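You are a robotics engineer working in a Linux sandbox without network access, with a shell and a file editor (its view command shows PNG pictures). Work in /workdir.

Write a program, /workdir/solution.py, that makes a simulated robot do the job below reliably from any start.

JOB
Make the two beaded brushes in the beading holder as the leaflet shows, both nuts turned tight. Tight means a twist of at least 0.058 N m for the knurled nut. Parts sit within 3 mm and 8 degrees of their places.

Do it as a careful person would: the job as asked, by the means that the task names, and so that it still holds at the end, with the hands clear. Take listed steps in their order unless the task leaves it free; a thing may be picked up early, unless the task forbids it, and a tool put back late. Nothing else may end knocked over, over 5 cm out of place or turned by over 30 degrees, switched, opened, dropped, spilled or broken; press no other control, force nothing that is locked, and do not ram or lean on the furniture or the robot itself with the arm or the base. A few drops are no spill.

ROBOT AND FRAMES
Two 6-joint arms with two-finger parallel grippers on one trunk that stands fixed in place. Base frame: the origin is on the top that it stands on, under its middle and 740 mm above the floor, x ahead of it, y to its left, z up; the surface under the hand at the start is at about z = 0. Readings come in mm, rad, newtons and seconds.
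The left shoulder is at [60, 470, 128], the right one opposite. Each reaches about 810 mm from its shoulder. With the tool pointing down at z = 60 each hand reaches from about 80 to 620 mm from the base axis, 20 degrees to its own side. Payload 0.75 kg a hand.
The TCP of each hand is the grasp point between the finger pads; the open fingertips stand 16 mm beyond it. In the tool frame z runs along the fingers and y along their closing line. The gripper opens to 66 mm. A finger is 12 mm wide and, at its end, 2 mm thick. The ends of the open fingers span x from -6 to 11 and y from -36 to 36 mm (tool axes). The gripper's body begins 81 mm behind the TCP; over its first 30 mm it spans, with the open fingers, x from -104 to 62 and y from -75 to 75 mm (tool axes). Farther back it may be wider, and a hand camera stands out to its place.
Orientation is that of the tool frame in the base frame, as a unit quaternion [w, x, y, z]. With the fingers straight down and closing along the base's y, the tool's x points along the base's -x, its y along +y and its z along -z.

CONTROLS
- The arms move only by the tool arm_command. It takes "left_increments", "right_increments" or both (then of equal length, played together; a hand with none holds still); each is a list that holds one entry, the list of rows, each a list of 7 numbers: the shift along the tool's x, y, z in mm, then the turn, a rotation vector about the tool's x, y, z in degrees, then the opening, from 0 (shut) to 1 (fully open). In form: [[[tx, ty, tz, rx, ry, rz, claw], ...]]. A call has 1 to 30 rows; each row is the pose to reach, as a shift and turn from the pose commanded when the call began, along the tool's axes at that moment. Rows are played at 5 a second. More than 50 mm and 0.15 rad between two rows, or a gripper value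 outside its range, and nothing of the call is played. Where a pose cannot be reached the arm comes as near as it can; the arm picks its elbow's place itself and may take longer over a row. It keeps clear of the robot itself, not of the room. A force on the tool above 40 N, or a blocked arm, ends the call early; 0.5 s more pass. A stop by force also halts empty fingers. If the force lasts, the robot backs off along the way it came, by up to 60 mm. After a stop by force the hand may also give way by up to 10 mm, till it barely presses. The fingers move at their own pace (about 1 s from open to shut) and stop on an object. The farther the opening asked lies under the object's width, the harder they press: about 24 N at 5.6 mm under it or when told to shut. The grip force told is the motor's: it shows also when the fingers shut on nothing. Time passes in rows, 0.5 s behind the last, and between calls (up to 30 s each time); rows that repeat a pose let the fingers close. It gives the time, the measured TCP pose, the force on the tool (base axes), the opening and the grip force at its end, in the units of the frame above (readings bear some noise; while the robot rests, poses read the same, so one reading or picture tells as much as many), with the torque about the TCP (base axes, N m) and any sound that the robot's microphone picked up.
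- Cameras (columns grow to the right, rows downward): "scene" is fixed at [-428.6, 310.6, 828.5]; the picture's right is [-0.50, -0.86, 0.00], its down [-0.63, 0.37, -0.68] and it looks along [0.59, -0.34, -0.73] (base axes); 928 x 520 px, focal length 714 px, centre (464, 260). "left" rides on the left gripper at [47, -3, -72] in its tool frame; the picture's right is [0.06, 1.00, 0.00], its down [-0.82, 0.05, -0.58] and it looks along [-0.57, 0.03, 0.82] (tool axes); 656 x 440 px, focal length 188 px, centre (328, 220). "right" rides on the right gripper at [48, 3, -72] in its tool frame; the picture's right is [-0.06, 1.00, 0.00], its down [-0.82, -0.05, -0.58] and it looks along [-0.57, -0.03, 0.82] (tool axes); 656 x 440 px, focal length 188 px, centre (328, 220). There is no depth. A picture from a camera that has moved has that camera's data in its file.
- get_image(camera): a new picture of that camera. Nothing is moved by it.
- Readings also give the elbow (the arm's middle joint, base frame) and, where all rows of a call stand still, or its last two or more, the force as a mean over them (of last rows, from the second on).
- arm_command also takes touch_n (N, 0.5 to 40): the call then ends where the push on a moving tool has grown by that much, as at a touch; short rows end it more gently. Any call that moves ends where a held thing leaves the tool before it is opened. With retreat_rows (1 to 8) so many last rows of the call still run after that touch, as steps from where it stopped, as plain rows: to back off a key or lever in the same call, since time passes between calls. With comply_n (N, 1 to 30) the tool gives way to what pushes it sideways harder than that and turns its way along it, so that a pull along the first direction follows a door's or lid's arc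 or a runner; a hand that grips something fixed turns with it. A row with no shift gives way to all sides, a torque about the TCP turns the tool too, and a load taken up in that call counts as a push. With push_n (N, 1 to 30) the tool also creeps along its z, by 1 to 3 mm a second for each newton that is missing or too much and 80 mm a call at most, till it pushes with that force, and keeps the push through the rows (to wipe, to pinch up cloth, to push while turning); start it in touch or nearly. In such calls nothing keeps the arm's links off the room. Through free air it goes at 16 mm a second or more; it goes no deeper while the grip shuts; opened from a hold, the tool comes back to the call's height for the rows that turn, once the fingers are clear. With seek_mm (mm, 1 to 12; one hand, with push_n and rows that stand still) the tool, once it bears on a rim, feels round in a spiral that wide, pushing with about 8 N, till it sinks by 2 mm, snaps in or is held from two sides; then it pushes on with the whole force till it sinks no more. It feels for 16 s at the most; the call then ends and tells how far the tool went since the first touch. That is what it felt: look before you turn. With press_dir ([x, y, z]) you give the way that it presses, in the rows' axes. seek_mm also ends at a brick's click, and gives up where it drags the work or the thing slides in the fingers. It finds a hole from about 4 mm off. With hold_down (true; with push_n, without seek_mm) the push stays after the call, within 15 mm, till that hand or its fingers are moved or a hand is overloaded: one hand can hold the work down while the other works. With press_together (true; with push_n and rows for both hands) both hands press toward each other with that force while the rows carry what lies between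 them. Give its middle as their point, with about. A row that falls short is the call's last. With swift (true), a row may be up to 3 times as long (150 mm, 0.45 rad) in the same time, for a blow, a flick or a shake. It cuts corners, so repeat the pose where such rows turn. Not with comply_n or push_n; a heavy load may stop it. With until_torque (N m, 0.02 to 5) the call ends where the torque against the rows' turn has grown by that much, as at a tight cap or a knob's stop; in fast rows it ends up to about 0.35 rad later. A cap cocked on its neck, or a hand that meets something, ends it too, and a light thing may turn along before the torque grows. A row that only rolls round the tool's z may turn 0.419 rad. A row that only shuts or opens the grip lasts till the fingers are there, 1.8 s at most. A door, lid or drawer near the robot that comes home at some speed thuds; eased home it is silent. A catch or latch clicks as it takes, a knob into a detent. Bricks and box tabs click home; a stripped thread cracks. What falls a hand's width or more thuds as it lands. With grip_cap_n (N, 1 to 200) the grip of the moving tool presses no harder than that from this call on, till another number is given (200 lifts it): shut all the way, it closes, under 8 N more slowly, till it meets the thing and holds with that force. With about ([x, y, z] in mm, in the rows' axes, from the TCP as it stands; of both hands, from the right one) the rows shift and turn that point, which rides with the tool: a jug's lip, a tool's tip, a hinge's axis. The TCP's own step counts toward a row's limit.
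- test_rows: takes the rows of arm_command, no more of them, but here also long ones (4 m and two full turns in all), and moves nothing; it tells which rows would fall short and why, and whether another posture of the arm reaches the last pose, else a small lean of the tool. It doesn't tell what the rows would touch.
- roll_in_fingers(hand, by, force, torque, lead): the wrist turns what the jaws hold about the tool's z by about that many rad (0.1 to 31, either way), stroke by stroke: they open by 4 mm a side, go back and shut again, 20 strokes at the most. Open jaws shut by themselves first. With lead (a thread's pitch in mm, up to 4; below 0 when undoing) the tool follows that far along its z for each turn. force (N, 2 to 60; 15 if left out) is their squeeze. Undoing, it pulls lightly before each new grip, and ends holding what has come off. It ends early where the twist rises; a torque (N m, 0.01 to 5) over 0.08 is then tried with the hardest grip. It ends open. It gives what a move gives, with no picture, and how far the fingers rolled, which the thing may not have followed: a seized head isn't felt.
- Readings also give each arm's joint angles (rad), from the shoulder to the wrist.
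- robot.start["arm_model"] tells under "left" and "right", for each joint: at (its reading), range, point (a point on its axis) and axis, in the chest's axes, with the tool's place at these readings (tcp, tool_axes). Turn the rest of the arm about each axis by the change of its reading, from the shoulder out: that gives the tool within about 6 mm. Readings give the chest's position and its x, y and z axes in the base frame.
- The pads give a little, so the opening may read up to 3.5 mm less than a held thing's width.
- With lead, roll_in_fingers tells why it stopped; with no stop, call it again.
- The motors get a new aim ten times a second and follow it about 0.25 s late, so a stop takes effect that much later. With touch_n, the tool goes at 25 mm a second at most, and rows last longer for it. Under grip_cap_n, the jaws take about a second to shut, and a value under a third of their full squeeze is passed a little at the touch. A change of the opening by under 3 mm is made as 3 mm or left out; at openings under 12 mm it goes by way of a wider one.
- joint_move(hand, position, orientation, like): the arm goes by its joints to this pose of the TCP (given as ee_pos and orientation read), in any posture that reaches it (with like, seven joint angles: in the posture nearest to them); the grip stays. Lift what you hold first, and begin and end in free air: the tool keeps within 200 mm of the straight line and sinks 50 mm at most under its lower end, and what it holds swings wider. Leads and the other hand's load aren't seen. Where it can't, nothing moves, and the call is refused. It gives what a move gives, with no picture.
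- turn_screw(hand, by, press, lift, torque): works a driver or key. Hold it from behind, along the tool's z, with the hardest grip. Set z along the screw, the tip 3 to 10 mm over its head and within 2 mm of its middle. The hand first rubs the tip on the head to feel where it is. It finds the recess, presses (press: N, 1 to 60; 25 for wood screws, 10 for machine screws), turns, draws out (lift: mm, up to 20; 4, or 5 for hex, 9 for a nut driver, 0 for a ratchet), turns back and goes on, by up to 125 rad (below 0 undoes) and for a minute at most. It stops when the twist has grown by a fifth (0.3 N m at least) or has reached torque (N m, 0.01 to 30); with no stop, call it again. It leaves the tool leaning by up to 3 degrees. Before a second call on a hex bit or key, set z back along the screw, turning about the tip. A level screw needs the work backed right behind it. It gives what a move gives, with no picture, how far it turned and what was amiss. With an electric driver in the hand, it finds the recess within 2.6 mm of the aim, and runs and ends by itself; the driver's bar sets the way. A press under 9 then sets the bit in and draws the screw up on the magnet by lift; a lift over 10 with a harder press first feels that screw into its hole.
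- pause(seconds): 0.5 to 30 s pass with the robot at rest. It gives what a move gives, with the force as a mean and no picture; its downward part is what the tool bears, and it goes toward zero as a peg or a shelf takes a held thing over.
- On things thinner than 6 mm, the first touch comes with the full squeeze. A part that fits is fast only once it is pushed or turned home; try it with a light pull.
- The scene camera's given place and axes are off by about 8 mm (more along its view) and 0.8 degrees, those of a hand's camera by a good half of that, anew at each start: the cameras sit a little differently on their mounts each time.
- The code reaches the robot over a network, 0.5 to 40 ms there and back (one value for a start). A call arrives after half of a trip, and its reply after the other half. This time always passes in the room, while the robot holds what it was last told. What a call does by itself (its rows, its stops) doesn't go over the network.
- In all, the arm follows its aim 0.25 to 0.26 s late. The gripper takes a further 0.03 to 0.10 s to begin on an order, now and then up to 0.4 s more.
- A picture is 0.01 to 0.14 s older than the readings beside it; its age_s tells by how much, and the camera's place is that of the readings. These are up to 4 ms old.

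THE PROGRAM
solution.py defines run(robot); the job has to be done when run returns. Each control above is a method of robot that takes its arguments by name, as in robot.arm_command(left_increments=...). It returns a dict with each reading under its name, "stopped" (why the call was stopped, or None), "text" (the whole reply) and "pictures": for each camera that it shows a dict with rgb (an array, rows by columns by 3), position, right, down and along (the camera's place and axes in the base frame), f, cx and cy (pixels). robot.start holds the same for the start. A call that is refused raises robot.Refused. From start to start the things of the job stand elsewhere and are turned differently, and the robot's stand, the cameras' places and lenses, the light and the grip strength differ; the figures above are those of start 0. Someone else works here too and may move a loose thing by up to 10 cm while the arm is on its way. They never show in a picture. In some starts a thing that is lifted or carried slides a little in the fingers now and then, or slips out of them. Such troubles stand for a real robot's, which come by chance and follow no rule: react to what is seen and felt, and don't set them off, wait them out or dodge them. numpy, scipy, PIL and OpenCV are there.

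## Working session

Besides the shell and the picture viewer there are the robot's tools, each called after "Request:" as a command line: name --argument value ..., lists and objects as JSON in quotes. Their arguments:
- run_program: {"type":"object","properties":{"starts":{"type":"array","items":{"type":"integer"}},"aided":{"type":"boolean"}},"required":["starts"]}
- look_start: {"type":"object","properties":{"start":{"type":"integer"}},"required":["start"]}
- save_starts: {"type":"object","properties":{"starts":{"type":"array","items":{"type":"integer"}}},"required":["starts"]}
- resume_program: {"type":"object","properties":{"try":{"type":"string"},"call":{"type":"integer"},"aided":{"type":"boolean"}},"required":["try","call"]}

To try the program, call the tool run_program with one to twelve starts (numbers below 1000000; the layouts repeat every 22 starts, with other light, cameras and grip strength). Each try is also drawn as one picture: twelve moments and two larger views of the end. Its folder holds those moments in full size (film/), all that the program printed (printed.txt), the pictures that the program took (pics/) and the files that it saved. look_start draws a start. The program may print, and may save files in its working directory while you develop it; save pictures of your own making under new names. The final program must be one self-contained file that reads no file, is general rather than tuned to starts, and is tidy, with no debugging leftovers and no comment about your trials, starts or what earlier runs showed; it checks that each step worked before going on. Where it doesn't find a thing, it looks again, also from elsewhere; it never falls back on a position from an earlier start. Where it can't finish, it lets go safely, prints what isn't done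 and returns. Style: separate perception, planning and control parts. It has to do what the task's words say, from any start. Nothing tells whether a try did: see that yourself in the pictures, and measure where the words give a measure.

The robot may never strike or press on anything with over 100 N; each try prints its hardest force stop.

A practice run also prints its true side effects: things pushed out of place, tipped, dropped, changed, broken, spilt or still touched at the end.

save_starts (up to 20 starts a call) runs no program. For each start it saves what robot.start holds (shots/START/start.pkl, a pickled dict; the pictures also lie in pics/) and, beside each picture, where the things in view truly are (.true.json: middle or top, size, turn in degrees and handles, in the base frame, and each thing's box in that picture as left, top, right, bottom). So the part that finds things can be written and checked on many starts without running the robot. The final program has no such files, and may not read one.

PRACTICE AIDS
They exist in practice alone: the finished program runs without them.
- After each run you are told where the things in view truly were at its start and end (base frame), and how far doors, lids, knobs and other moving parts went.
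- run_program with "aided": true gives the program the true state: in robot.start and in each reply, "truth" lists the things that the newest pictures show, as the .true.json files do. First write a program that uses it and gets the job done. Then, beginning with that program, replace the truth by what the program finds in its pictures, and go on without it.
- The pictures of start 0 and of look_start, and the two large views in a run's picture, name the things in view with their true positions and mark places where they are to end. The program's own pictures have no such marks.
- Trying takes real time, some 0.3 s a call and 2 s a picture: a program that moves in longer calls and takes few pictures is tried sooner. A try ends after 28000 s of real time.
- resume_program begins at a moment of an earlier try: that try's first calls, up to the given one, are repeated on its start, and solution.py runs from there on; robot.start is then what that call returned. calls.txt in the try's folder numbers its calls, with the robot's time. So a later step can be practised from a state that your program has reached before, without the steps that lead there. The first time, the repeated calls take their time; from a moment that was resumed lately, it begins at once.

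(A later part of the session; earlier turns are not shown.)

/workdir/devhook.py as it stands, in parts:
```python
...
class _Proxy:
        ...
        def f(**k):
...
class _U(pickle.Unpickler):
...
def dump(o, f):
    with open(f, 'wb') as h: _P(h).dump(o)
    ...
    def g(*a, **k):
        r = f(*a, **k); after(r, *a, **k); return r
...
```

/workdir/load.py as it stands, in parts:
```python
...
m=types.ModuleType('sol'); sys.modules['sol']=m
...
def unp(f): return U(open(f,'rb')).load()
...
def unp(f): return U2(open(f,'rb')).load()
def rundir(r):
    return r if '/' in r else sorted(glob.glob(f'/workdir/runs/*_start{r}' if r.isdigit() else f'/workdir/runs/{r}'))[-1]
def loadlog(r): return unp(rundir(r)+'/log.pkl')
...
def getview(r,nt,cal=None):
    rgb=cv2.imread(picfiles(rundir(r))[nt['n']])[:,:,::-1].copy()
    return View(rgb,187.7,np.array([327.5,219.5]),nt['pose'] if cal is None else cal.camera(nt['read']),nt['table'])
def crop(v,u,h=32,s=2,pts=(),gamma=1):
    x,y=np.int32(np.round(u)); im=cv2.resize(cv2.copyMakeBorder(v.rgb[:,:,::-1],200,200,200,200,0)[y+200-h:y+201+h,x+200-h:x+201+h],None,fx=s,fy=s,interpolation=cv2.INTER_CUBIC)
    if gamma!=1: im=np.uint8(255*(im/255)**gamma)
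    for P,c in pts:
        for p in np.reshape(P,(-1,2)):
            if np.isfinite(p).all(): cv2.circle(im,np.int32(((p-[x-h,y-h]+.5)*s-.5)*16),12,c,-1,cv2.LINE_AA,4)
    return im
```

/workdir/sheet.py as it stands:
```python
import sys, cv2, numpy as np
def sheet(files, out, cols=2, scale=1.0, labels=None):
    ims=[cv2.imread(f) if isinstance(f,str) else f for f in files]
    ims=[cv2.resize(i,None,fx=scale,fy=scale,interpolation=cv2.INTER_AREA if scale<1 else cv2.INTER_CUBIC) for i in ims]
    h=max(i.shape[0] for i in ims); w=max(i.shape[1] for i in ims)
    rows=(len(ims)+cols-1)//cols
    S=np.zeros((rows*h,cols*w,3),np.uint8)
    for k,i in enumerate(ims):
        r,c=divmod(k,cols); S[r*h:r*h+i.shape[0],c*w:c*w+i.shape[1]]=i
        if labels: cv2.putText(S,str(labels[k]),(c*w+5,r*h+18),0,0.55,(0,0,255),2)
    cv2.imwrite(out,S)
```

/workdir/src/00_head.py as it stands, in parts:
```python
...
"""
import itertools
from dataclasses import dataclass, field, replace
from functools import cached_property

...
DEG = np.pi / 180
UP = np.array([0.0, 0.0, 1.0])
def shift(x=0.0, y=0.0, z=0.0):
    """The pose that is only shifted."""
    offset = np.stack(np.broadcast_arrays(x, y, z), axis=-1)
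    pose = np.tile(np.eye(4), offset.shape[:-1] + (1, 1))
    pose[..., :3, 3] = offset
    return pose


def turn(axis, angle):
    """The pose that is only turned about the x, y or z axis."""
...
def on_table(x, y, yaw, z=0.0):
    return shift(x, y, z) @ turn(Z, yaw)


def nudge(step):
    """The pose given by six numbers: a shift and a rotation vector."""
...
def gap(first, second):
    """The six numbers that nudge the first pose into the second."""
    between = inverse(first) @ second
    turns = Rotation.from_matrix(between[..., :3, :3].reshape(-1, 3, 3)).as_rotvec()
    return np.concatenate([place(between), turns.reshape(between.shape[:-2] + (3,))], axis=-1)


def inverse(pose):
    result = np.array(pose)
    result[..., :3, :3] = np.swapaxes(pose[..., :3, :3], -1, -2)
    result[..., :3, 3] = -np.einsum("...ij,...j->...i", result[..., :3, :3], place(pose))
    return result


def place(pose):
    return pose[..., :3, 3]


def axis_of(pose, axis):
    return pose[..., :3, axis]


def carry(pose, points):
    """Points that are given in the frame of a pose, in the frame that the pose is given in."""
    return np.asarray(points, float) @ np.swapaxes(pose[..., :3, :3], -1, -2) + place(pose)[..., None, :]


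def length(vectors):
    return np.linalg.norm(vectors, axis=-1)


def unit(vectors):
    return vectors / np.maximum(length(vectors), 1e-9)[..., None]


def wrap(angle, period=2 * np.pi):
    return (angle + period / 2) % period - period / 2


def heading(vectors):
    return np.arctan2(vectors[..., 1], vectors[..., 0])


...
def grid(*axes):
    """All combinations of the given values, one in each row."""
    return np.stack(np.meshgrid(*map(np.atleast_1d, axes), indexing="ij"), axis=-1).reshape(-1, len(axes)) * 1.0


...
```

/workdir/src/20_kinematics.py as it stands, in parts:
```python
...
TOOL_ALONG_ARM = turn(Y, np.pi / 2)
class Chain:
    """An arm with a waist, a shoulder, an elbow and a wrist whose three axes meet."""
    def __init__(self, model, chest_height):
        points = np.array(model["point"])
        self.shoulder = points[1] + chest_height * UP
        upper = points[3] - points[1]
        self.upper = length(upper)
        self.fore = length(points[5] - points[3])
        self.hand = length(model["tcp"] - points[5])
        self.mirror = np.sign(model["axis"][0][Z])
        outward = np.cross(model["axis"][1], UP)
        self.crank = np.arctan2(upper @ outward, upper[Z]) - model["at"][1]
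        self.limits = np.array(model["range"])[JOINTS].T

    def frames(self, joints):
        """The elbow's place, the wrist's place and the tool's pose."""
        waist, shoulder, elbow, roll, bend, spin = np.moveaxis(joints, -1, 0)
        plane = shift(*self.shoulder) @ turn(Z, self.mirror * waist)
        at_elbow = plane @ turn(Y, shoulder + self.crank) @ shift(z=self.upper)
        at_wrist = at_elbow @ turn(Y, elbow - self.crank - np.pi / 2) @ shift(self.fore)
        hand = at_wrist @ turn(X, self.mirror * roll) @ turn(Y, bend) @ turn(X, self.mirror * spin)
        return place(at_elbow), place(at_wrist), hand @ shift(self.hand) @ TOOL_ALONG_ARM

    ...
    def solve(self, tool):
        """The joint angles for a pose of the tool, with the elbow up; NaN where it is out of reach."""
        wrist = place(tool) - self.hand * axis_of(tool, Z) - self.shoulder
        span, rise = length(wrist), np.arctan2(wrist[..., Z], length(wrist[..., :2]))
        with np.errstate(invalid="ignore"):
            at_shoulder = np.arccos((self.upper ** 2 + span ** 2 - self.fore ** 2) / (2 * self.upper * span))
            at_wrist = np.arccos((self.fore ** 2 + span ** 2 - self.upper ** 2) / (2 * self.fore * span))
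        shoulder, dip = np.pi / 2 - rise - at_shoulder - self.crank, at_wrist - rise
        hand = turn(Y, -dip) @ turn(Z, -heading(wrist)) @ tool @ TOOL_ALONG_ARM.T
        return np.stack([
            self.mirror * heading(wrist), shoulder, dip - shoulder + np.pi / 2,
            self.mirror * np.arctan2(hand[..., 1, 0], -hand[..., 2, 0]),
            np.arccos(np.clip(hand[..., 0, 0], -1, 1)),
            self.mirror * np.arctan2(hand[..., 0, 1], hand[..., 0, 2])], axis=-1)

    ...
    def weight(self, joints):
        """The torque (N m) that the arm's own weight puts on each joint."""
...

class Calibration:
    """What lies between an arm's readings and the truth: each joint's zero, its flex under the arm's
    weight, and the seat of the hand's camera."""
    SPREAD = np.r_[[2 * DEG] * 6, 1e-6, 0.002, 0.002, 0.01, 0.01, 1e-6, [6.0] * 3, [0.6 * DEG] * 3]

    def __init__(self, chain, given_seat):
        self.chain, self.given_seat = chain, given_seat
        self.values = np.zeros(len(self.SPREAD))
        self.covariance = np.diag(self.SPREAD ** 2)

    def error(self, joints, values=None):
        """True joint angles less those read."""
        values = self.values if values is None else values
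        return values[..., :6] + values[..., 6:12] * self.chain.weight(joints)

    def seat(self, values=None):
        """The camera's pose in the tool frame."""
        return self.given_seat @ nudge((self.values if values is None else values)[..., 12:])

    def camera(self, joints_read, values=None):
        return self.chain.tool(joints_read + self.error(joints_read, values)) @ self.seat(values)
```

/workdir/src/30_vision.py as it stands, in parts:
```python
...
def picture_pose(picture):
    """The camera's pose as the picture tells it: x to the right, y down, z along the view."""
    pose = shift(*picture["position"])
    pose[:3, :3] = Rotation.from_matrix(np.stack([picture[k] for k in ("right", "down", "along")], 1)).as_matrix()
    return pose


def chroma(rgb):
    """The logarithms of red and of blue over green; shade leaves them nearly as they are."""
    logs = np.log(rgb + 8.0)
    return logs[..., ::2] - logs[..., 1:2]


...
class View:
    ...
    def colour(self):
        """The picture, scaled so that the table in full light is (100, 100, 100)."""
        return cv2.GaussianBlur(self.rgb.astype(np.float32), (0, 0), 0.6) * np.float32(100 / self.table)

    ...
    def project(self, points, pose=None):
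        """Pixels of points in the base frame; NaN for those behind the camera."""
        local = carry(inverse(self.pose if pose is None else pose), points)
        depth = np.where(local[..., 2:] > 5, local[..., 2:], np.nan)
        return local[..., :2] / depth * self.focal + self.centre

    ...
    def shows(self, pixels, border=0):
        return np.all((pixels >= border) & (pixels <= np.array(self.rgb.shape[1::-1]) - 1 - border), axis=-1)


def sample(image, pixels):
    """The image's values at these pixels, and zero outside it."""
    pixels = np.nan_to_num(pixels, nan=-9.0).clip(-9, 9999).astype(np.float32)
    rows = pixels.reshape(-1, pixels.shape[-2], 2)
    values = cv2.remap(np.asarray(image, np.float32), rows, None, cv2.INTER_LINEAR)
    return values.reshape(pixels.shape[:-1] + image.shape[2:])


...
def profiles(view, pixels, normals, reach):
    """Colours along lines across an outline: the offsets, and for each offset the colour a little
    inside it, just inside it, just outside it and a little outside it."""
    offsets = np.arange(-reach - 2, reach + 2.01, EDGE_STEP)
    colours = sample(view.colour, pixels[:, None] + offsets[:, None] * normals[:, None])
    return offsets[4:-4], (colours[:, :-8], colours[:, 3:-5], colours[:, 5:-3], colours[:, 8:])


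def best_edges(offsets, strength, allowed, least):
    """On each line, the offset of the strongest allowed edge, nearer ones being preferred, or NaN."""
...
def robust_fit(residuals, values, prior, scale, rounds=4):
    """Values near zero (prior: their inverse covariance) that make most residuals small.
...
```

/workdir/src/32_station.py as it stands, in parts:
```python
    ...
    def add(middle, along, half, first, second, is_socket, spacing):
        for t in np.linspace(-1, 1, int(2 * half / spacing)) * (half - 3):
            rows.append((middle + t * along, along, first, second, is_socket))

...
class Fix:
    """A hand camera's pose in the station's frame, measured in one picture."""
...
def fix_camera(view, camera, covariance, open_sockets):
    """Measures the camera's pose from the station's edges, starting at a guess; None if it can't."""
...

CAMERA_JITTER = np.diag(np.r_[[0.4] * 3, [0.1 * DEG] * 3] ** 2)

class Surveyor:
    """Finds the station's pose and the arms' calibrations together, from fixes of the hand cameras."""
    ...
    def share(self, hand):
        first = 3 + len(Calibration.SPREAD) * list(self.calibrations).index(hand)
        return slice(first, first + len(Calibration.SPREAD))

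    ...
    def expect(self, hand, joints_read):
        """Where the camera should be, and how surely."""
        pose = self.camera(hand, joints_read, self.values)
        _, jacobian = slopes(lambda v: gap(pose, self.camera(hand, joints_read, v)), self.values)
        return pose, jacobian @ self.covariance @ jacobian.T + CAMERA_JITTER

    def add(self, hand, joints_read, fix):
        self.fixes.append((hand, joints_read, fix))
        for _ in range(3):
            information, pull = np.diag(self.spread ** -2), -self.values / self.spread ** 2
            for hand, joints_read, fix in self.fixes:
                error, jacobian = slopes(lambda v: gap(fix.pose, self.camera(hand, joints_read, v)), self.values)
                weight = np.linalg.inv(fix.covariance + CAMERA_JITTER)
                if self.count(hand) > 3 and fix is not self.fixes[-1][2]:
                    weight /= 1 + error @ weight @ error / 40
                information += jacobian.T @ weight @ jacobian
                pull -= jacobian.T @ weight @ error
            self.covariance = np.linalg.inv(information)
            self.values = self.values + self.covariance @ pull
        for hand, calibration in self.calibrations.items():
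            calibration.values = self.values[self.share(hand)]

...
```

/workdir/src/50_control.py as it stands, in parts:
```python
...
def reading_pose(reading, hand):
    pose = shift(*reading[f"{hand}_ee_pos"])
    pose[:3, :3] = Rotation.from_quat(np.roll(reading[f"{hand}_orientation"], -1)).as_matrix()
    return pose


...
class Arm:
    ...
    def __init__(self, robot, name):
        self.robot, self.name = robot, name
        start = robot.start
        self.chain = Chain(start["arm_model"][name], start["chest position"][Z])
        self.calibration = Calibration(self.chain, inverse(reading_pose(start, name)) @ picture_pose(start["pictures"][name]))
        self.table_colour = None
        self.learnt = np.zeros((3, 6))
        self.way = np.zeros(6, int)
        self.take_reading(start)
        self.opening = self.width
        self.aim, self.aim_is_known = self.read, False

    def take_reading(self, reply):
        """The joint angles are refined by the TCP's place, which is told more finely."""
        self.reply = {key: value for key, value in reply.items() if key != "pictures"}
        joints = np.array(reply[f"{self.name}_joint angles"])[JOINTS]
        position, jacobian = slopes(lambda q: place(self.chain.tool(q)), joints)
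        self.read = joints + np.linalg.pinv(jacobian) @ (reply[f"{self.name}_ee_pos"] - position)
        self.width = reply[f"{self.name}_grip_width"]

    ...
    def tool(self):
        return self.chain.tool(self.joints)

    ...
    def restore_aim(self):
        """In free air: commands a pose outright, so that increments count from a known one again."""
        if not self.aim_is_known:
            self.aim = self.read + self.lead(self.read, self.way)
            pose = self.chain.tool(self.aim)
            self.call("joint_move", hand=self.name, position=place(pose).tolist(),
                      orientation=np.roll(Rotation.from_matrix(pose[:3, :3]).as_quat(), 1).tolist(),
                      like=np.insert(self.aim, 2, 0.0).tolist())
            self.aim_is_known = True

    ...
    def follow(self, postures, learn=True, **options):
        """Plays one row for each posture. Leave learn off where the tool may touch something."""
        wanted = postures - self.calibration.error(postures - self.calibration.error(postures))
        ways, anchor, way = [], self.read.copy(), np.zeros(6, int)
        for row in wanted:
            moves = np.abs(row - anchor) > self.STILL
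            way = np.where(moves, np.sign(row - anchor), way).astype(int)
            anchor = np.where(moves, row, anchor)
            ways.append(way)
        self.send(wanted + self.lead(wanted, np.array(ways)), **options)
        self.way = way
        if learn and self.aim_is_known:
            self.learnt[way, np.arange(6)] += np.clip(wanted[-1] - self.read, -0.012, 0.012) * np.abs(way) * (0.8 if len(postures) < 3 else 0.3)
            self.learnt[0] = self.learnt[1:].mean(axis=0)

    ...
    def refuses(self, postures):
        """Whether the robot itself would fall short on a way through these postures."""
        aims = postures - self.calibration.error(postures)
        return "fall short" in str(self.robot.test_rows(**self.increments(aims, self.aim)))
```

View /workdir/v/a.png

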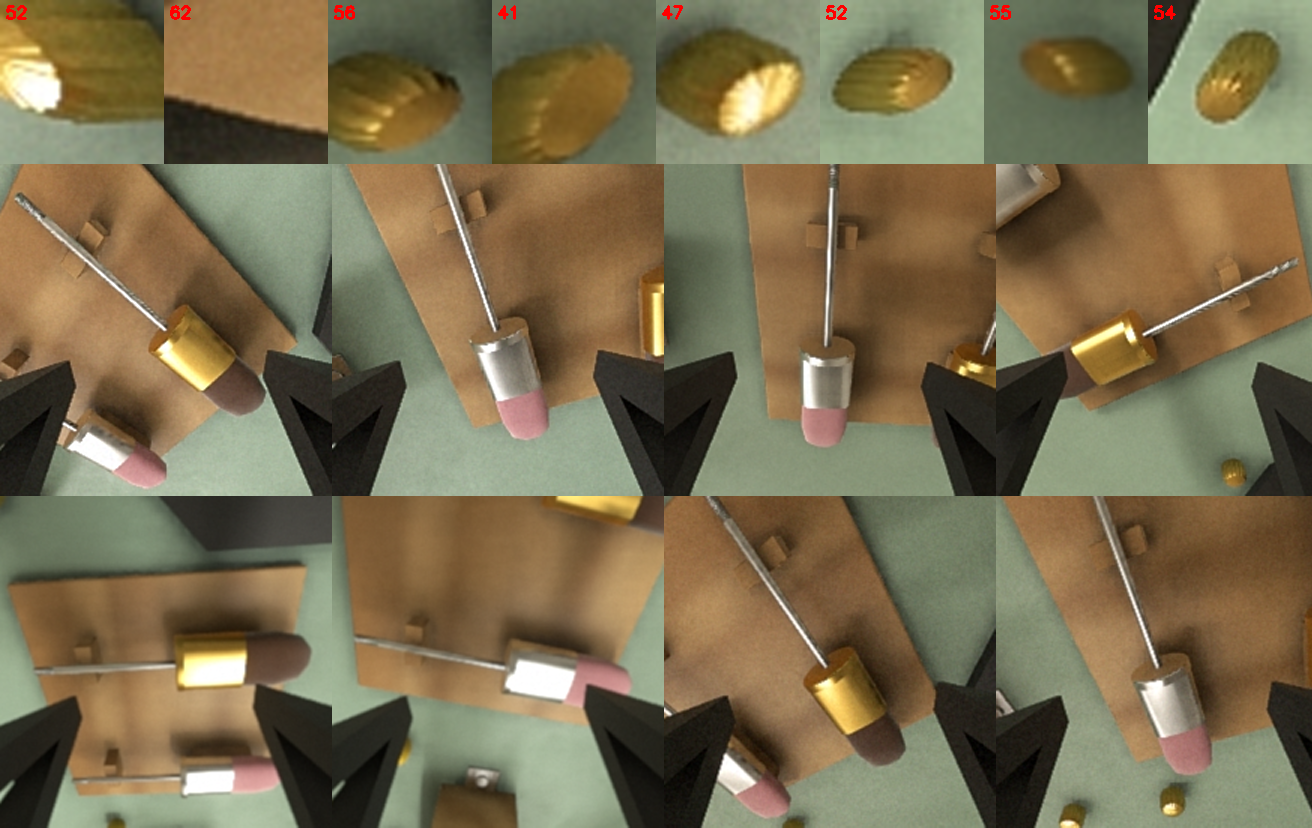

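```bash
cd /workdir && cat >> src/10_facts.py <<'EOF'


def rings(*profile, squash=1.0):
    """Corners of a turned body about z, from pairs of radius and z; squash narrows it along x."""
    angles = np.linspace(0, 2 * np.pi, 28, endpoint=False)
    return np.vstack([np.c_[r * squash * np.cos(angles), r * np.sin(angles), np.full(len(angles), z)] for r, z in profile])


@dataclass(frozen=True, eq=False)
class Shape:
    """A small convex part about its middle, with its bore along z."""
    name: str
    width: float
    height: float
    corners: np.ndarray
    square: bool = False
    bored: bool = True

    def reach_down(self, pose):
        """How far it reaches below its middle."""
        return -(pose[..., 2, :3] @ self.corners.T).min(axis=-1)


ROUND = Shape("round bead", 21, 18, rings(*[(np.sqrt(10.5 ** 2 - z ** 2), z) for z in np.linspace(-9, 9, 11)]))
DISC = Shape("disc bead", 24, 10, rings((10.8, -5), (12, -3.6), (12, 3.6), (10.8, 5)))
BARREL = Shape("barrel bead", 17, 20, rings(*[(8.5 - 0.02 * z ** 2, z) for z in np.linspace(-10, 10, 7)]))
CUBE = Shape("cube bead", 16, 16, np.vstack([grid(*[(-h, h) for h in half]) for half in np.eye(3) + 7]), square=True)
NUT = Shape("knurled nut", 18, 17, rings((8.2, -8.5), (9, -7), (9, 4), (7, 8.5)), bored=False)

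# Each part's shape and its tint against the table (see chroma).
KINDS = {
    "pink": (ROUND, (0.75, 0.35)), "blue": (ROUND, (-0.6, 0.8)), "red": (ROUND, (1.4, 0.0)),
    "gold": (DISC, (0.4, -0.8)), "silver": (DISC, (0.15, 0.1)),
    "white": (CUBE, (0.18, 0.08)), "teal": (CUBE, (-0.9, 0.05)), "green": (CUBE, (-0.4, -0.6)),
    "purple": (BARREL, (0.6, 0.8)), "yellow": (BARREL, (0.3, -1.0)),
    "nut": (NUT, (0.4, -0.8)),
}
EOF
cat > src/34_parts.py <<'EOF'
# ======================================================================================================
# PERCEPTION: outlines of parts
# ======================================================================================================

BORE_RADIUS, BORE_MOUTH_DEPTH = 2.7, 1.0


def outline(view, corners, pose, spacing=2.0):
    """Points of a convex body (in its own frame) on its outline in a picture, their pixels, and the
    outline's outward normals."""
    pixels = view.project(carry(pose, corners))
    if np.isnan(pixels).any():
        return np.zeros((0, 3)), np.zeros((0, 2)), np.zeros((0, 2))
    hull = cv2.convexHull(pixels.astype(np.float32), returnPoints=False)[:, 0]
    loop = np.r_[hull, hull[0]]
    sides = np.diff(pixels[loop], axis=0)
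    run = np.r_[0, np.cumsum(length(sides))]
    count = int(np.clip(run[-1] / spacing, 24, 90))
    marks = (np.arange(count) + 0.5) / count * run[-1]
    points = np.stack([np.interp(marks, run, column) for column in corners[loop].T], axis=-1)
    normals = unit(sides)[np.searchsorted(run, marks) - 1][:, ::-1] * (1, -1)
    return points, view.project(carry(pose, points)), normals


def is_backdrop(colours):
    """Whether colours are those of the table or of wood, in light or shade."""
    red, blue = np.moveaxis(chroma(colours), -1, 0)
    table = (np.abs(red - 0.02) < 0.09) & (np.abs(blue + 0.04) < 0.16) & (colours.mean(axis=-1) < 135)
    return table | ((np.abs(red - 0.46) < 0.15) & (np.abs(blue + 0.32) < 0.18))


def contrast(first, second):
    """How much two colours differ; tint counts more than shade."""
    change = first - second
    shade = unit(first + second)
    along = np.sum(change * shade, axis=-1)
    return np.sqrt((0.3 * along) ** 2 + np.maximum(np.sum(change ** 2, axis=-1) - along ** 2, 0))


def outline_edges(view, pixels, normals, reach):
    """Offsets from an outline to the edges of a thing that stands out from the table or the wood, and
    which of the outline's points are not lost to the picture's border or to something black."""
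    offsets, (inner, before, after, outer) = profiles(view, pixels, normals, reach)
    stands_out = (length(chroma(inner) - chroma(outer)) > 0.07) | (inner.sum(axis=-1) > 1.25 * outer.sum(axis=-1))
    open_to_view = view.shows(pixels, 3) & (outer[:, len(offsets) // 2].mean(axis=-1) > 27)
    found = best_edges(offsets, contrast(before, after), stands_out & is_backdrop(outer), 2.0)
    return np.where(open_to_view, found, np.nan), open_to_view


def bore_mouth(shape, pose, view):
    """The middle of the bore's mouth that faces the camera (in the part's frame), and how squarely it does."""
    facing = axis_of(pose, Z) @ unit(place(view.pose) - place(pose))
    return np.sign(facing) * (shape.height / 2 - BORE_MOUTH_DEPTH) * UP, abs(facing)


def find_bore(view, pixel, radius, reach):
    """The darkest spot of a bore's size near a pixel, and how dark it is against its surround (0 to 1)."""
    steps = np.arange(-np.ceil(reach + 2.5 * radius), np.ceil(reach + 2.5 * radius) + 0.1, 0.5)
    offsets = grid(steps, steps).reshape(len(steps), len(steps), 2)
    light = sample(view.colour, pixel + offsets).max(axis=-1)
    size = 2 * int(2.4 * radius) + 1
    closed = cv2.morphologyEx(light, cv2.MORPH_CLOSE, cv2.getStructuringElement(cv2.MORPH_ELLIPSE, (size + 6, size + 6)))
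    depth = 1 - (light + 5) / (closed + 5)
    smooth = cv2.GaussianBlur(depth, (0, 0), radius) * (length(offsets) <= reach)
    peak = np.unravel_index(np.argmax(smooth), smooth.shape)
    middle = offsets[peak]
    for _ in range(3):
        weights = np.clip(depth / (smooth[peak] + 1e-6) - 0.35, 0, 0.4) * (length(offsets - middle) < 1.5 * radius) + 1e-9
        middle = np.tensordot(weights, offsets, 2) / weights.sum()
    return pixel + middle, float(smooth[peak])


def displaced(pose, steps):
    """A pose shifted, and turned about its own middle, along the axes of the frame it is given in."""
    return shift(*place(pose)) @ nudge(steps) @ shift(*-place(pose)) @ pose


@dataclass
class Match:
    """How a shape fits the pictures: its pose, the share of its outline that lies on edges, and the
    support for its bore being where the pose has it, from -1 to 1."""
    pose: np.ndarray
    outline: float
    bore: float

    @property
    def score(self):
        return self.outline + 0.3 * self.bore


def fit_shape(views, shape, pose, spread, floor=None, reaches=(5, 3, 2)):
    """Moves a shape until it fits the pictures. Spread tells how far the pose may be off; a part that
    lies on something touches the height floor."""
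    values, prior = np.zeros(6), np.diag(np.array(spread, float) ** -2)
    for reach in reaches:
        current, edges, bores, open_count = displaced(pose, values), [], [], 0
        for view in views:
            points, pixels, normals = outline(view, shape.corners, current)
            if len(points) == 0:
                continue
            found, open_to_view = outline_edges(view, pixels, normals, reach)
            good, open_count = np.isfinite(found), open_count + open_to_view.sum()
            edges.append((view, points[good], (pixels + found[:, None] * normals)[good], normals[good]))
            mouth, facing = bore_mouth(shape, current, view)
            if facing > 0.45:
                radius = BORE_RADIUS * view.focal / length(place(current) - place(view.pose))
                bores.append((view, mouth, *find_bore(view, view.project(carry(current, [mouth]))[0], radius, reach + 1)))
        if not edges:
            return Match(pose, 0.0, 0.0)

        def residuals(steps):
            poses = displaced(pose, steps)
            rows = [np.sum((view.project(carry(poses, points)) - pixels) * normals, axis=-1)
                    for view, points, pixels, normals in edges]
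            rows += [np.tile(view.project(carry(poses, [mouth]))[:, 0] - pixel, 5)
                     for view, mouth, pixel, depth in bores if shape.bored and depth > 0.3]
            if floor is not None:
                rows.append(np.tile((place(poses)[:, Z] - shape.reach_down(poses) - floor)[:, None], 30))
            return np.concatenate(rows, axis=-1)

        values, errors, _ = robust_fit(residuals, values, prior, 0.3 * reach, rounds=3)
    pose = displaced(pose, values)
    on_edges = np.exp(-0.5 * (errors[:sum(len(edge[1]) for edge in edges)] / 0.7) ** 2).sum()
    marks = [np.clip((depth - 0.25) / 0.2, -1, 1) if length(view.project(carry(pose, [mouth]))[0] - pixel) < 2 or not shape.bored else -1
             for view, mouth, pixel, depth in bores]
    return Match(pose, on_edges / (open_count + 4), np.sum(marks) / len(views) * (1 if shape.bored else -1))
EOF
cat > t5.py <<'EOF'
from load import *
ims=[]
kind=lambda n:'nut' if 'nut' in n else n.split()[0]
for r in sys.argv[1:]:
    calls,notes=loadlog(r); b,_=unp(rundir(r)+'/ck_cal.pkl'); th={(t['name'],tuple(t['centre'])):t for c in calls for t in c[2].get('truth') or []}
    print(r,place(b.station))
    for a,n in zip(notes,notes[1:]):
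        if n['kind']=='close' and 'brush' not in n['name']:
            v=getview(r,a); k=kind(n['name']); sh=KINDS[k][0]; t=th[n['name'],tuple(n['centre'])]
            if t['tilt']>5: continue
            best=max((fit_shape([v],sh,on_table(*(n['centre'][:2]+d),t['yaw']*DEG,n['centre'][2]),(5,5,1,.01,.01,.3),t['foot_top_z'][0],(6,4,2,2)) for d in grid((-3,3),(-3,3))),key=lambda m:m.score)
            P,u,_=outline(v,sh.corners,best.pose); mo=v.project(carry(best.pose,[bore_mouth(sh,best.pose,v)[0]]))[0]
            hb,dep=find_bore(v,mo,BORE_RADIUS*187.7/length(place(best.pose)-place(v.pose)),3)
            uc=v.project([place(best.pose)])[0]; msk=np.zeros(v.rgb.shape[:2],np.uint8); cv2.fillConvexPoly(msk,np.int32(uc+(u-uc)*.85),1)
            col=v.colour[msk>0]; fo,_=outline_edges(v,u,_,2)
            print(f'{k:7s}',a['hand'][0],n['centre'],place(best.pose)-n['centre'],round(wrap(heading(axis_of(best.pose,0))/DEG-t['yaw']),1) if sh.square else '',f'{best.outline:.2f} {best.bore:.2f} dep {dep:.2f}',hb-mo,'size',round(np.nanmedian(fo),2),np.median(chroma(col),0),int(np.median(col.mean(1))))
            ims.append(crop(v,uc,24,3,[(u,(0,0,255)),(hb,(0,255,0))]))
sheet(ims,'v/a.png',9)
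EOF
python t5.py 3 14 21 7
```

```text
3 [168.76 -50.41   0.  ]
nut     r [  27. -124.    9.] [ 4.34 -0.11 -0.48]  0.75 0.58 dep 0.13 [ 2.07 -0.99] size -0.75 [ 0.25 -0.57] 61
nut     r [270. -82.   9.] [ 4.32 -0.88 -0.48]  0.76 1.00 dep 0.03 [5.51 1.1 ] size -0.87 [ 0.21 -0.56] 68
yellow  r [ 52. -72.  10.] [4.68 0.02 0.04]  0.76 1.00 dep 0.64 [-0.3   0.58] size -0.04 [ 0.25 -0.87] 60
pink    r [243. -12.   9.] [ 3.59 -0.08  0.02]  0.87 1.00 dep 0.58 [ 0.39 -0.51] size -0.09 [0.57 0.23] 89
gold    l [272.  61.   5.] [ 3.08 -0.1   0.02]  0.76 1.00 dep 0.57 [ 0.23 -0.83] size -0.6 [ 0.33 -0.62] 44
teal    l [250. 121.   8.] [ 2.89 -0.31  0.06] 0.0 0.65 1.00 dep 0.67 [-0.39 -0.18] size -0.27 [-0.77  0.07] 71
white   l [  4. 280.   8.] [ 0.74 -2.99 -0.01] -2.2 0.69 1.00 dep 0.67 [-0.21  0.08] size -0.27 [0.13 0.07] 142
blue    l [345. 345.   9.] [3.18 0.67 0.  ]  0.87 1.00 dep 0.63 [-0.07 -0.19] size -0.45 [-0.27  0.58] 71
14 [139.72 -51.31   0.  ]
pink    r [ 327. -393.    9.] [ 3.64 -2.47  0.02]  0.91 1.00 dep 0.57 [ 0.11 -0.26] size -0.05 [0.55 0.23] 100
purple  r [ 338. -252.   10.] [ 3.56 -2.3   0.02]  0.87 1.00 dep 0.59 [ 0.18 -0.17] size -0.21 [0.43 0.68] 73
blue    r [  43. -234.    9.] [ 3.56 -0.95  0.01]  0.84 1.00 dep 0.50 [ 0.15 -0.01] size -0.52 [-0.26  0.61] 68
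teal    r [ 264. -166.    8.] [ 3.99 -1.68  0.02] -0.2 0.54 1.00 dep 0.60 [0.6 0.2] size -0.52 [-0.8   0.06] 62
gold    r [ 42. -73.   5.] [ 4.51 -1.31 -0.  ]  0.85 1.00 dep 0.66 [-0.56  0.51] size -0.21 [ 0.34 -0.61] 60
yellow  l [88.  3. 10.] [ 4.48 -1.49  0.03]  0.60 1.00 dep 0.58 [-0.13 -0.18] size -0.33 [ 0.28 -0.75] 73
silver  l [285.  18.   5.] [ 4.35 -0.54  0.01]  0.58 1.00 dep 0.54 [-0.38 -0.16] size -0.34 [0.13 0.06] 74
nut     l [ 11. 156.   9.] [ 3.82 -1.   -0.45]  0.68 1.00 dep 0.05 [2.9  2.91] size -0.87 [ 0.3  -0.57] 73
nut     l [129. 357.   9.] [ 5.99  0.39 -0.5 ]  0.79 1.00 dep 0.03 [7.01 0.59] size -0.53 [ 0.23 -0.58] 54
21 [115.29 -48.54   0.  ]
yellow  r [ 176. -170.   10.] [-1.01  1.23  0.02]  0.79 1.00 dep 0.58 [0.17 0.11] size -0.21 [ 0.27 -0.81] 68
nut     r [ 202. -124.    9.] [-0.29  1.27 -0.45]  0.78 1.00 dep 0.00 [-0.47  9.42] size -0.86 [ 0.22 -0.53] 65
gold    r [244. -94.   5.] [-0.04  1.19 -0.02]  0.82 1.00 dep 0.64 [ 0.04 -0.01] size -0.42 [ 0.29 -0.51] 113
pink    r [179. -53.   9.] [0.04 1.26 0.  ]  0.89 1.00 dep 0.53 [-0.14 -0.15] size -0.13 [0.57 0.25] 79
blue    l [195.  36.   9.] [ 0.14  0.91 -0.01]  0.88 1.00 dep 0.61 [ 0.18 -0.11] size -0.32 [-0.28  0.63] 68
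silver  l [-81. 331.   5.] [4.   2.21 0.03]  0.52 1.00 dep 0.52 [0.21 0.17] size -0.05 [0.14 0.03] 59
7 [164.01 -47.94   0.  ]
nut     r [  65. -222.    9.] [ 1.96  0.44 -0.48]  0.75 0.90 dep 0.07 [ 3.6  -1.63] size -0.88 [ 0.27 -0.6 ] 57
nut     r [  72. -146.    9.] [ 1.61  0.36 -0.49]  0.75 1.00 dep 0.04 [-1.2   5.33] size -0.82 [ 0.24 -0.59] 65
yellow  r [260. -38.  10.] [-1.45  4.03  0.02]  0.71 1.00 dep 0.64 [-0.19 -0.09] size -0.09 [ 0.27 -0.81] 83
pink    l [242.  39.   9.] [-2.39  2.69  0.06]  0.85 1.00 dep 0.69 [-0.64  0.1 ] size 0.08 [0.58 0.23] 92
blue    l [246.  97.   9.] [-2.81  2.04 -0.02]  0.87 1.00 dep 0.69 [-0.44 -0.05] size -0.32 [-0.23  0.57] 61
teal    l [331. 154.   8.] [-3.4   2.97 -0.01] 0.8 0.79 1.00 dep 0.73 [-0.2   0.16] size -0.15 [-0.66  0.07] 65
white   l [327. 204.   8.] [-4.75  3.74  0.01] 1.4 0.68 1.00 dep 0.65 [-0.01  0.45] size -0.07 [0.14 0.07] 137
gold    l [252. 205.   5.] [-4.46  3.    0.  ]  0.71 1.00 dep 0.71 [0.06 0.07] size -0.02 [ 0.14 -0.42] 149
purple  l [302. 357.  10.] [-6.55  1.89  0.05]  0.83 1.00 dep 0.70 [-0.25  0.25] size 0.07 [0.37 0.57] 54
```

View /workdir/v/a.png

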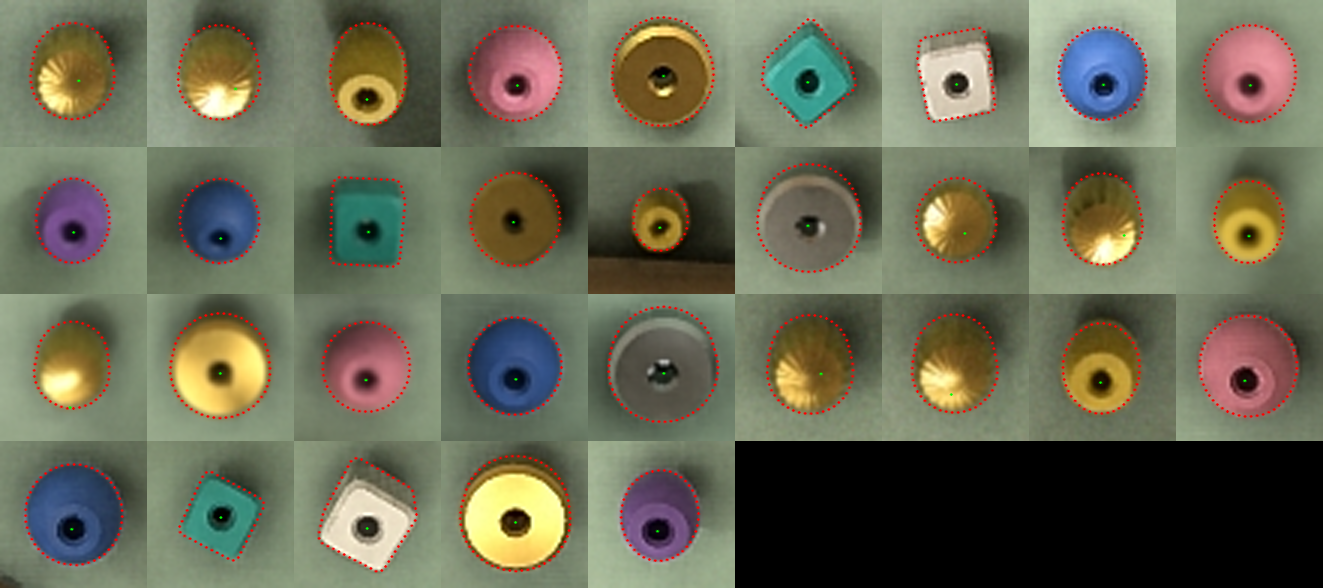

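```bash
cd /workdir && cat > t6.py <<'EOF'
from load import *
import os
kind=lambda n:'nut' if 'nut' in n else n.split()[0]
TR={'3':(165,-50,0),'4':(165,-50,0),'7':(165,-50,0),'14':(135,-50,np.pi),'21':(115,-50,0)}
if not os.path.exists('fx.pkl'):
  D={}
  for r in ('3','14','21','7'):
    calls,notes=loadlog(r); b,_=unp(rundir(r)+'/ck_cal.pkl'); th={(t['name'],tuple(t['centre'])):t for c in calls for t in c[2].get('truth') or []}
    for a,n in zip(notes,notes[1:]+[dict(kind=0)]):
        if a['kind']!='view': continue
        h=a['hand']; v=getview(r,a,b.arms[h].calibration); d=D.setdefault((r,h),dict(cal=b.arms[h].calibration,fx=[],lm=[]))
        cam,cov=b.surveyor.expect(h,a['read']); fx=fix_camera(v,cam,cov*4,True)
        way=[x for x in notes if x['kind']=='follow' and x['hand']==h and x['n']<a['n']][-1]['way']
        if fx: d['fx'].append((a['read'],on_table(*TR[r])@fx.pose,fx.covariance,way))
        if n['kind']=='close' and 'brush' not in n['name']:
            t=th[n['name'],tuple(n['centre'])]; sh=KINDS[kind(n['name'])][0]
            if t['tilt']>5: continue
            best=max((fit_shape([v],sh,on_table(*(n['centre'][:2]+e),t['yaw']*DEG,n['centre'][2]),(5,5,1,.01,.01,.3),t['foot_top_z'][0],(6,4,2,2)) for e in grid((-3,3),(-3,3))),key=lambda m:m.score)
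            d['lm'].append((a['read'],np.r_[n['centre'][:2],place(best.pose)[2]],carry(inverse(v.pose),[place(best.pose)])[0],way))
  pickle.dump(D,open('fx.pkl','wb'))
D=pickle.load(open('fx.pkl','rb'))
names=['off','flex','mount','base','tilt','len','slope','back','axes']; sz=[6,6,6,3,2,2,6,6,4]; ix=dict(zip(names,np.split(np.arange(sum(sz)),np.cumsum(sz)[:-1])))
SP=dict(off=[2*DEG]*6,flex=[1e-6,.002,.002,.01,.01,1e-6],mount=[6]*3+[.6*DEG]*3,base=[4]*3,tilt=[.5*DEG]*2,len=[2,2],slope=[.01]*6,back=[.003]*6,axes=[2,.005,.005,.005])
def cam(cal,q,way,V):
    c=cal.chain; g=lambda k:V[...,ix[k]]
    t=q+g('off')+g('flex')*c.weight(q)+g('slope')*(q-[1,0,1.6,0,1.4,0])+g('back')*way
    w,s,e,ro,be,sp=np.moveaxis(t,-1,0); A=g('axes')
    T=shift(*np.moveaxis(c.shoulder+g('base'),-1,0))@turn(X,g('tilt')[...,0])@turn(Y,g('tilt')[...,1])@turn(Z,c.mirror*w)@shift(0,A[...,0],0)@turn(X,A[...,1])@turn(Y,s+c.crank)@shift(z=c.upper+g('len')[...,0])@turn(Z,A[...,2])@turn(Y,e-c.crank-np.pi/2)@shift(c.fore+g('len')[...,1])@turn(X,c.mirror*ro)@turn(Y,be)@turn(Z,A[...,3])@turn(X,c.mirror*sp)@shift(c.hand)@TOOL_ALONG_ARM
    return T@cal.given_seat@nudge(g('mount'))
for extra in ([],['base'],['len'],['base','len'],['base','tilt'],['base','slope'],['base','back'],['base','axes'],['slope'],names):
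    tot=0;n=0;out=[];LM=[]
    for key,d in D.items():
        sp=np.concatenate([np.array(SP[k],float)*(1 if k in extra+['off','flex','mount'] else 1e-5) for k in names])
        Ws=[np.linalg.cholesky(np.linalg.inv(c+CAMERA_JITTER*.5)) for q,T,c,w in d['fx']]
        def res(V):
            V=V*sp; R=[gap(T,cam(d['cal'],q,w,V))@W for (q,T,c,w),W in zip(d['fx'],Ws)]
            for q,p,pc,w in d['lm']:
                l=carry(inverse(cam(d['cal'],q,w,V)),[p])[:,0]; R.append((l[:,:2]/l[:,2:]*pc[2]-pc[:2])/.45)
            return np.concatenate(R,-1)
        x=np.zeros(len(sp))
        for s in (100,10,3,3): x,e,(I,_)=robust_fit(lambda V:res(V)*1,x,np.eye(len(sp))/s**2,s,2)
        tot+=9*np.log1p(e**2/9).sum()+x@x+np.linalg.slogdet(I*9+np.eye(len(sp)))[1]; n+=len(e); out.append(x*sp); LM.append(e[6*len(d['fx']):]*.45)
    print(extra,round(tot),n,'lm rms',np.concatenate(LM).std().round(2))
    if extra in(['base'],names):
        for key,o in zip(D,out): print('   ',key,*[f'{k} {o[ix[k]]*(1000 if k in("flex","tilt","slope","back") else 1)}' for k in (['base','flex'] if len(extra)==1 else ['base','tilt','len','slope','back'])])
EOF
python t6.py
```

```text
[] 2575 844 lm rms 1.09
['base'] 1733 844 lm rms 0.51
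    ('3', 'left') base [-1.48  1.2   3.26] flex [ 0.   -0.01  3.13  5.11  3.79 -0.  ]
    ('3', 'right') base [-3.84 -1.56 -0.1 ] flex [ 0.   -0.12  0.25  5.46  6.38 -0.  ]
    ('14', 'left') base [-5.22 -0.05 -0.53] flex [ 0.   -0.61  1.83 -8.63 -7.49  0.  ]
    ('14', 'right') base [-2.99  0.81 -0.19] flex [ 0.   -0.2  -0.3   1.42  0.02  0.  ]
    ('21', 'left') base [-4.9   0.55  1.39] flex [ 0.   -0.62  1.84 -2.99 -0.68  0.  ]
    ('21', 'right') base [ 2.46 -3.13  0.94] flex [ 0.   -0.26 -0.43 -0.12  0.67 -0.  ]
    ('7', 'left') base [5.43 2.06 0.07] flex [ 0.   -0.34 -0.96 -4.63 -1.93 -0.  ]
    ('7', 'right') base [-5.26 -2.86 -1.03] flex [ 0.   -0.15 -0.59 -2.11  0.11  0.  ]
['len'] 2470 844 lm rms 1.03
['base', 'len'] 1732 844 lm rms 0.47
['base', 'tilt'] 1661 844 lm rms 0.39
['base', 'slope'] 1838 844 lm rms 0.54
['base', 'back'] 1888 844 lm rms 0.49
['base', 'axes'] 1743 844 lm rms 0.44
['slope'] 2640 844 lm rms 1.07
['off', 'flex', 'mount', 'base', 'tilt', 'len', 'slope', 'back', 'axes'] 1970 844 lm rms 0.38
    ('3', 'left') base [-1.09  1.97  2.94] tilt [-3.69 -9.12] len [-0.02 -0.64] slope [-1.   -1.96 -1.5  -5.02 -1.82  0.07] back [-0.51 -0.32 -0.75  0.04 -0.39 -1.44]
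    ('3', 'right') base [-3.19 -0.84 -1.35] tilt [ 5.64 -2.44] len [-0.97 -2.06] slope [ 6.19 -0.58  1.65 -2.14 -0.39 -1.38] back [-0.87  0.06 -0.58 -1.02 -0.33 -0.23]
    ('14', 'left') base [-3.64 -0.65 -1.3 ] tilt [-3.02 -0.88] len [-0.24 -1.53] slope [ 0.04 -2.98  1.77  2.44  1.1  -0.  ] back [-0.18 -0.12 -0.31  0.06 -0.18 -0.32]
    ('14', 'right') base [-2.73  0.08 -0.7 ] tilt [8.05 0.19] len [1.51 0.67] slope [-1.05  0.64 -4.22  0.   -3.35  0.14] back [ 0.1   0.5   0.09 -0.13 -0.33 -0.46]
    ('21', 'left') base [-4.59  0.83  0.76] tilt [-10.39  -2.41] len [ 0.4  -0.42] slope [ 1.27 -2.47 -0.64  1.22 -0.06 -0.47] back [-0.48 -0.41 -0.29 -0.46  0.44 -0.18]
    ('21', 'right') base [ 2.62 -3.23  0.57] tilt [10.36  0.77] len [-0.2  -1.04] slope [-0.86 -0.32  0.99 -0.25 -1.24 -0.83] back [ 0.15  0.2  -0.1  -0.36 -0.15  0.01]
    ('7', 'left') base [ 5.11  3.1  -0.49] tilt [-9.99  4.5 ] len [1.4  0.36] slope [-1.87  2.69 -4.26  0.67 -5.79 -0.53] back [-0.17 -0.01 -0.44 -0.04 -0.02  0.44]
    ('7', 'right') base [-5.04 -3.09 -1.52] tilt [3.98 1.81] len [-0.33 -0.46] slope [-0.66 -0.72  1.48  0.83 -2.69  0.23] back [-0.14  0.43 -0.07 -0.46 -0.18  0.06]
```

```bash
cd /workdir && python - <<'EOF'
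s=open('src/20_kinematics.py').read()
s=s.replace('''        self.shoulder = points[1] + chest_height * UP
''','''        self.base = shift(*points[1] + chest_height * UP)
''')
s=s.replace('''    def frames(self, joints):''','''    @property
    def shoulder(self):
        return place(self.base)

    def frames(self, joints):''')
s=s.replace("plane = shift(*self.shoulder) @ turn(Z","plane = self.base @ turn(Z")
s=s.replace('''        wrist = place(tool) - self.hand * axis_of(tool, Z) - self.shoulder
''','''        tool = inverse(self.base) @ tool
        wrist = place(tool) - self.hand * axis_of(tool, Z)
''')
a=s.index('class Calibration')
s=s[:a]+'''class Calibration:
    """What lies between an arm's readings and the truth: each joint's zero and its flex under the arm's
    weight, the seat of the hand's camera, and the stand of the arm's foot."""
    ZEROS, FLEX, SEAT, STAND = slice(0, 6), slice(6, 12), slice(12, 18), slice(18, 24)
    SPREAD = np.r_[[2 * DEG] * 6, 1e-6, 5e-4, 1e-3, 4e-3, 4e-3, 1e-6,
                   [5.0] * 3, [0.5 * DEG] * 3, 3.5, 3.5, 2.0, 0.45 * DEG, 0.45 * DEG, 1e-6]

    def __init__(self, nominal, given_seat):
        self.nominal, self.given_seat = nominal, given_seat
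        self.chain = copy(nominal)
        self.values = np.zeros(len(self.SPREAD))

    def adopt(self, values):
        self.values = values
        self.chain.base = self.nominal.base @ nudge(values[self.STAND])

    def error(self, joints, values=None):
        """True joint angles less those read."""
        values = self.values if values is None else values
        return values[..., self.ZEROS] + values[..., self.FLEX] * self.nominal.weight(joints)

    def as_read(self, joints):
        return joints - self.error(joints - self.error(joints))

    def seat(self, values=None):
        """The camera's pose in the tool frame."""
        return self.given_seat @ nudge((self.values if values is None else values)[..., self.SEAT])

    def camera(self, joints_read, values=None):
        values = self.values if values is None else values
        stand = self.nominal.base @ nudge(values[..., self.STAND]) @ inverse(self.nominal.base)
        return stand @ self.nominal.tool(joints_read + self.error(joints_read, values)) @ self.seat(values)
'''
open('src/20_kinematics.py','w').write(s)
s=open('src/00_head.py').read(); s=s.replace('import itertools\n','import itertools\nfrom copy import copy\n'); open('src/00_head.py','w').write(s)
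s=open('src/32_station.py').read(); s=s.replace('calibration.values = self.values[self.share(hand)]','calibration.adopt(self.values[self.share(hand)])').replace("np.diag(np.r_[[0.4] * 3, [0.1 * DEG] * 3] ** 2)","np.diag(np.r_[[0.3] * 3, [0.08 * DEG] * 3] ** 2)"); open('src/32_station.py','w').write(s)
s=open('src/50_control.py').read()
s=s.replace('''        self.chain = Chain(start["arm_model"][name], start["chest position"][Z])
        self.calibration = Calibration(self.chain, inverse(reading_pose(start, name)) @ picture_pose(start["pictures"][name]))
''','''        self.nominal = Chain(start["arm_model"][name], start["chest position"][Z])
        given_seat = inverse(reading_pose(start, name)) @ picture_pose(start["pictures"][name])
        self.calibration = Calibration(self.nominal, given_seat)
        self.chain = self.calibration.chain
''')
s=s.replace("place(self.chain.tool(q)), joints)","place(self.nominal.tool(q)), joints)")
s=s.replace("pose = self.chain.tool(self.aim)","pose = self.nominal.tool(self.aim)")
s=s.replace("wanted = postures - self.calibration.error(postures - self.calibration.error(postures))","wanted = self.calibration.as_read(postures)")
s=s.replace("aims = postures - self.calibration.error(postures)","aims = self.calibration.as_read(postures)")
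open('src/50_control.py','w').write(s)
EOF
cat > t7.py <<'EOF'
from load import *
D=pickle.load(open('fx.pkl','rb'))
TR={'3':(165,-50,0),'4':(165,-50,0),'7':(165,-50,0),'14':(135,-50,np.pi),'21':(115,-50,0)}
for r in ('3','14','21','7'):
    calls,notes=loadlog(r); st=calls[0][2]; S=on_table(*TR[r])
    cal={h:Calibration(Chain(st['arm_model'][h],st['chest position'][2]),D[r,h]['cal'].given_seat) for h in('left','right')}
    sv=Surveyor(S,cal); sv.spread[:3]=1e-3
    for h in cal:
        for q,T,c,w in D[r,h]['fx'][:12]: sv.add(h,q,Fix(inverse(S)@T,c))
    for h in cal:
        sd=np.sqrt(np.diag(sv.covariance))[sv.share(h)]; print(r,h,'seat',cal[h].values[12:15],sd[12:15],'J6',sd[5]/DEG)
        E=[]
        for q,p,pc,w in D[r,h]['lm']:
            l=carry(inverse(cal[h].camera(q)),[p])[0]; T,cov=sv.expect(h,q); cz=(T[:3,:3]@cov[:3,:3]@T[:3,:3].T)[2,2]**.5; E.append(np.r_[l[:2]/l[2]*pc[2]-pc[:2],cz])
        print('    ',*np.round(E,1))
        print('    res',np.array([gap(f.pose,sv.camera(h,q,sv.values)) for hh,q,f in sv.fixes if hh==h]).std(0)*[1,1,1,57,57,57])
EOF
python t7.py
```

```text
3 left seat [-0.39  5.64 -6.69] [0.43 0.38 0.55] J6 0.48996835930973376
     [-0.1 -0.3  0.4] [0.3 0.  0.4] [ 0.8 -0.9  0.4] [-1.3 -0.3  0.8]
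    res [0.67 0.62 0.43 0.14 0.1  0.1 ]
3 right seat [-1.56  0.02  1.9 ] [0.43 0.35 0.51] J6 0.49085433923169125
     [ 0.4 -0.2  0.4] [0.4 0.9 0.5] [-0.  -0.5  0.4] [-0.3  0.4  0.5]
    res [0.64 0.53 0.46 0.11 0.07 0.12]
14 left seat [ 2.47 -4.75 -0.35] [0.46 0.36 0.54] J6 0.4908796616470987
     [0.3 0.1 0.4] [-0.6  0.7  0.5] [-0.9  0.6  0.4] [-0.6  1.5  0.6]
    res [0.33 0.48 0.29 0.14 0.06 0.07]
14 right seat [-0.6  -0.71 -4.02] [0.45 0.35 0.51] J6 0.4909464685971253
     [-0.7 -0.2  1. ] [-0.7 -0.7  0.7] [-0.1 -0.7  0.4] [-0.2 -0.6  0.5] [0.4 0.  0.4]
    res [0.34 0.42 0.47 0.1  0.08 0.06]
21 left seat [-1.28 -1.37  1.98] [0.42 0.35 0.5 ] J6 0.4908568863011805
     [-0.2  0.8  0.4] [-0.1  0.7  0.9]
    res [0.38 0.59 0.28 0.14 0.1  0.07]
21 right seat [ 1.06 -3.4  -8.46] [0.5  0.35 0.51] J6 0.4903746894213912
     [-0.3 -0.3  0.4] [ 0.2 -0.1  0.4] [ 0.2 -0.1  0.5] [-0.2  0.5  0.4]
    res [0.55 0.57 0.57 0.13 0.11 0.07]
7 left seat [ 1.52 -3.63  7.09] [0.41 0.34 0.5 ] J6 0.4892221631614504
     [0.5 0.2 0.4] [-0.3 -0.   0.4] [0.2 0.3 0.4] [ 1.1 -0.6  0.5] [ 0.7 -0.3  0.4] [0.8 0.  0.7]
    res [0.5  0.63 0.23 0.13 0.12 0.04]
7 right seat [-2.59 -3.67  6.5 ] [0.42 0.33 0.48] J6 0.49037692498183033
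     [ 0.3 -0.1  0.4] [0.3 0.5 0.4] [ 0.  -0.6  0.5]
    res [0.34 0.29 0.65 0.09 0.1  0.06]
```

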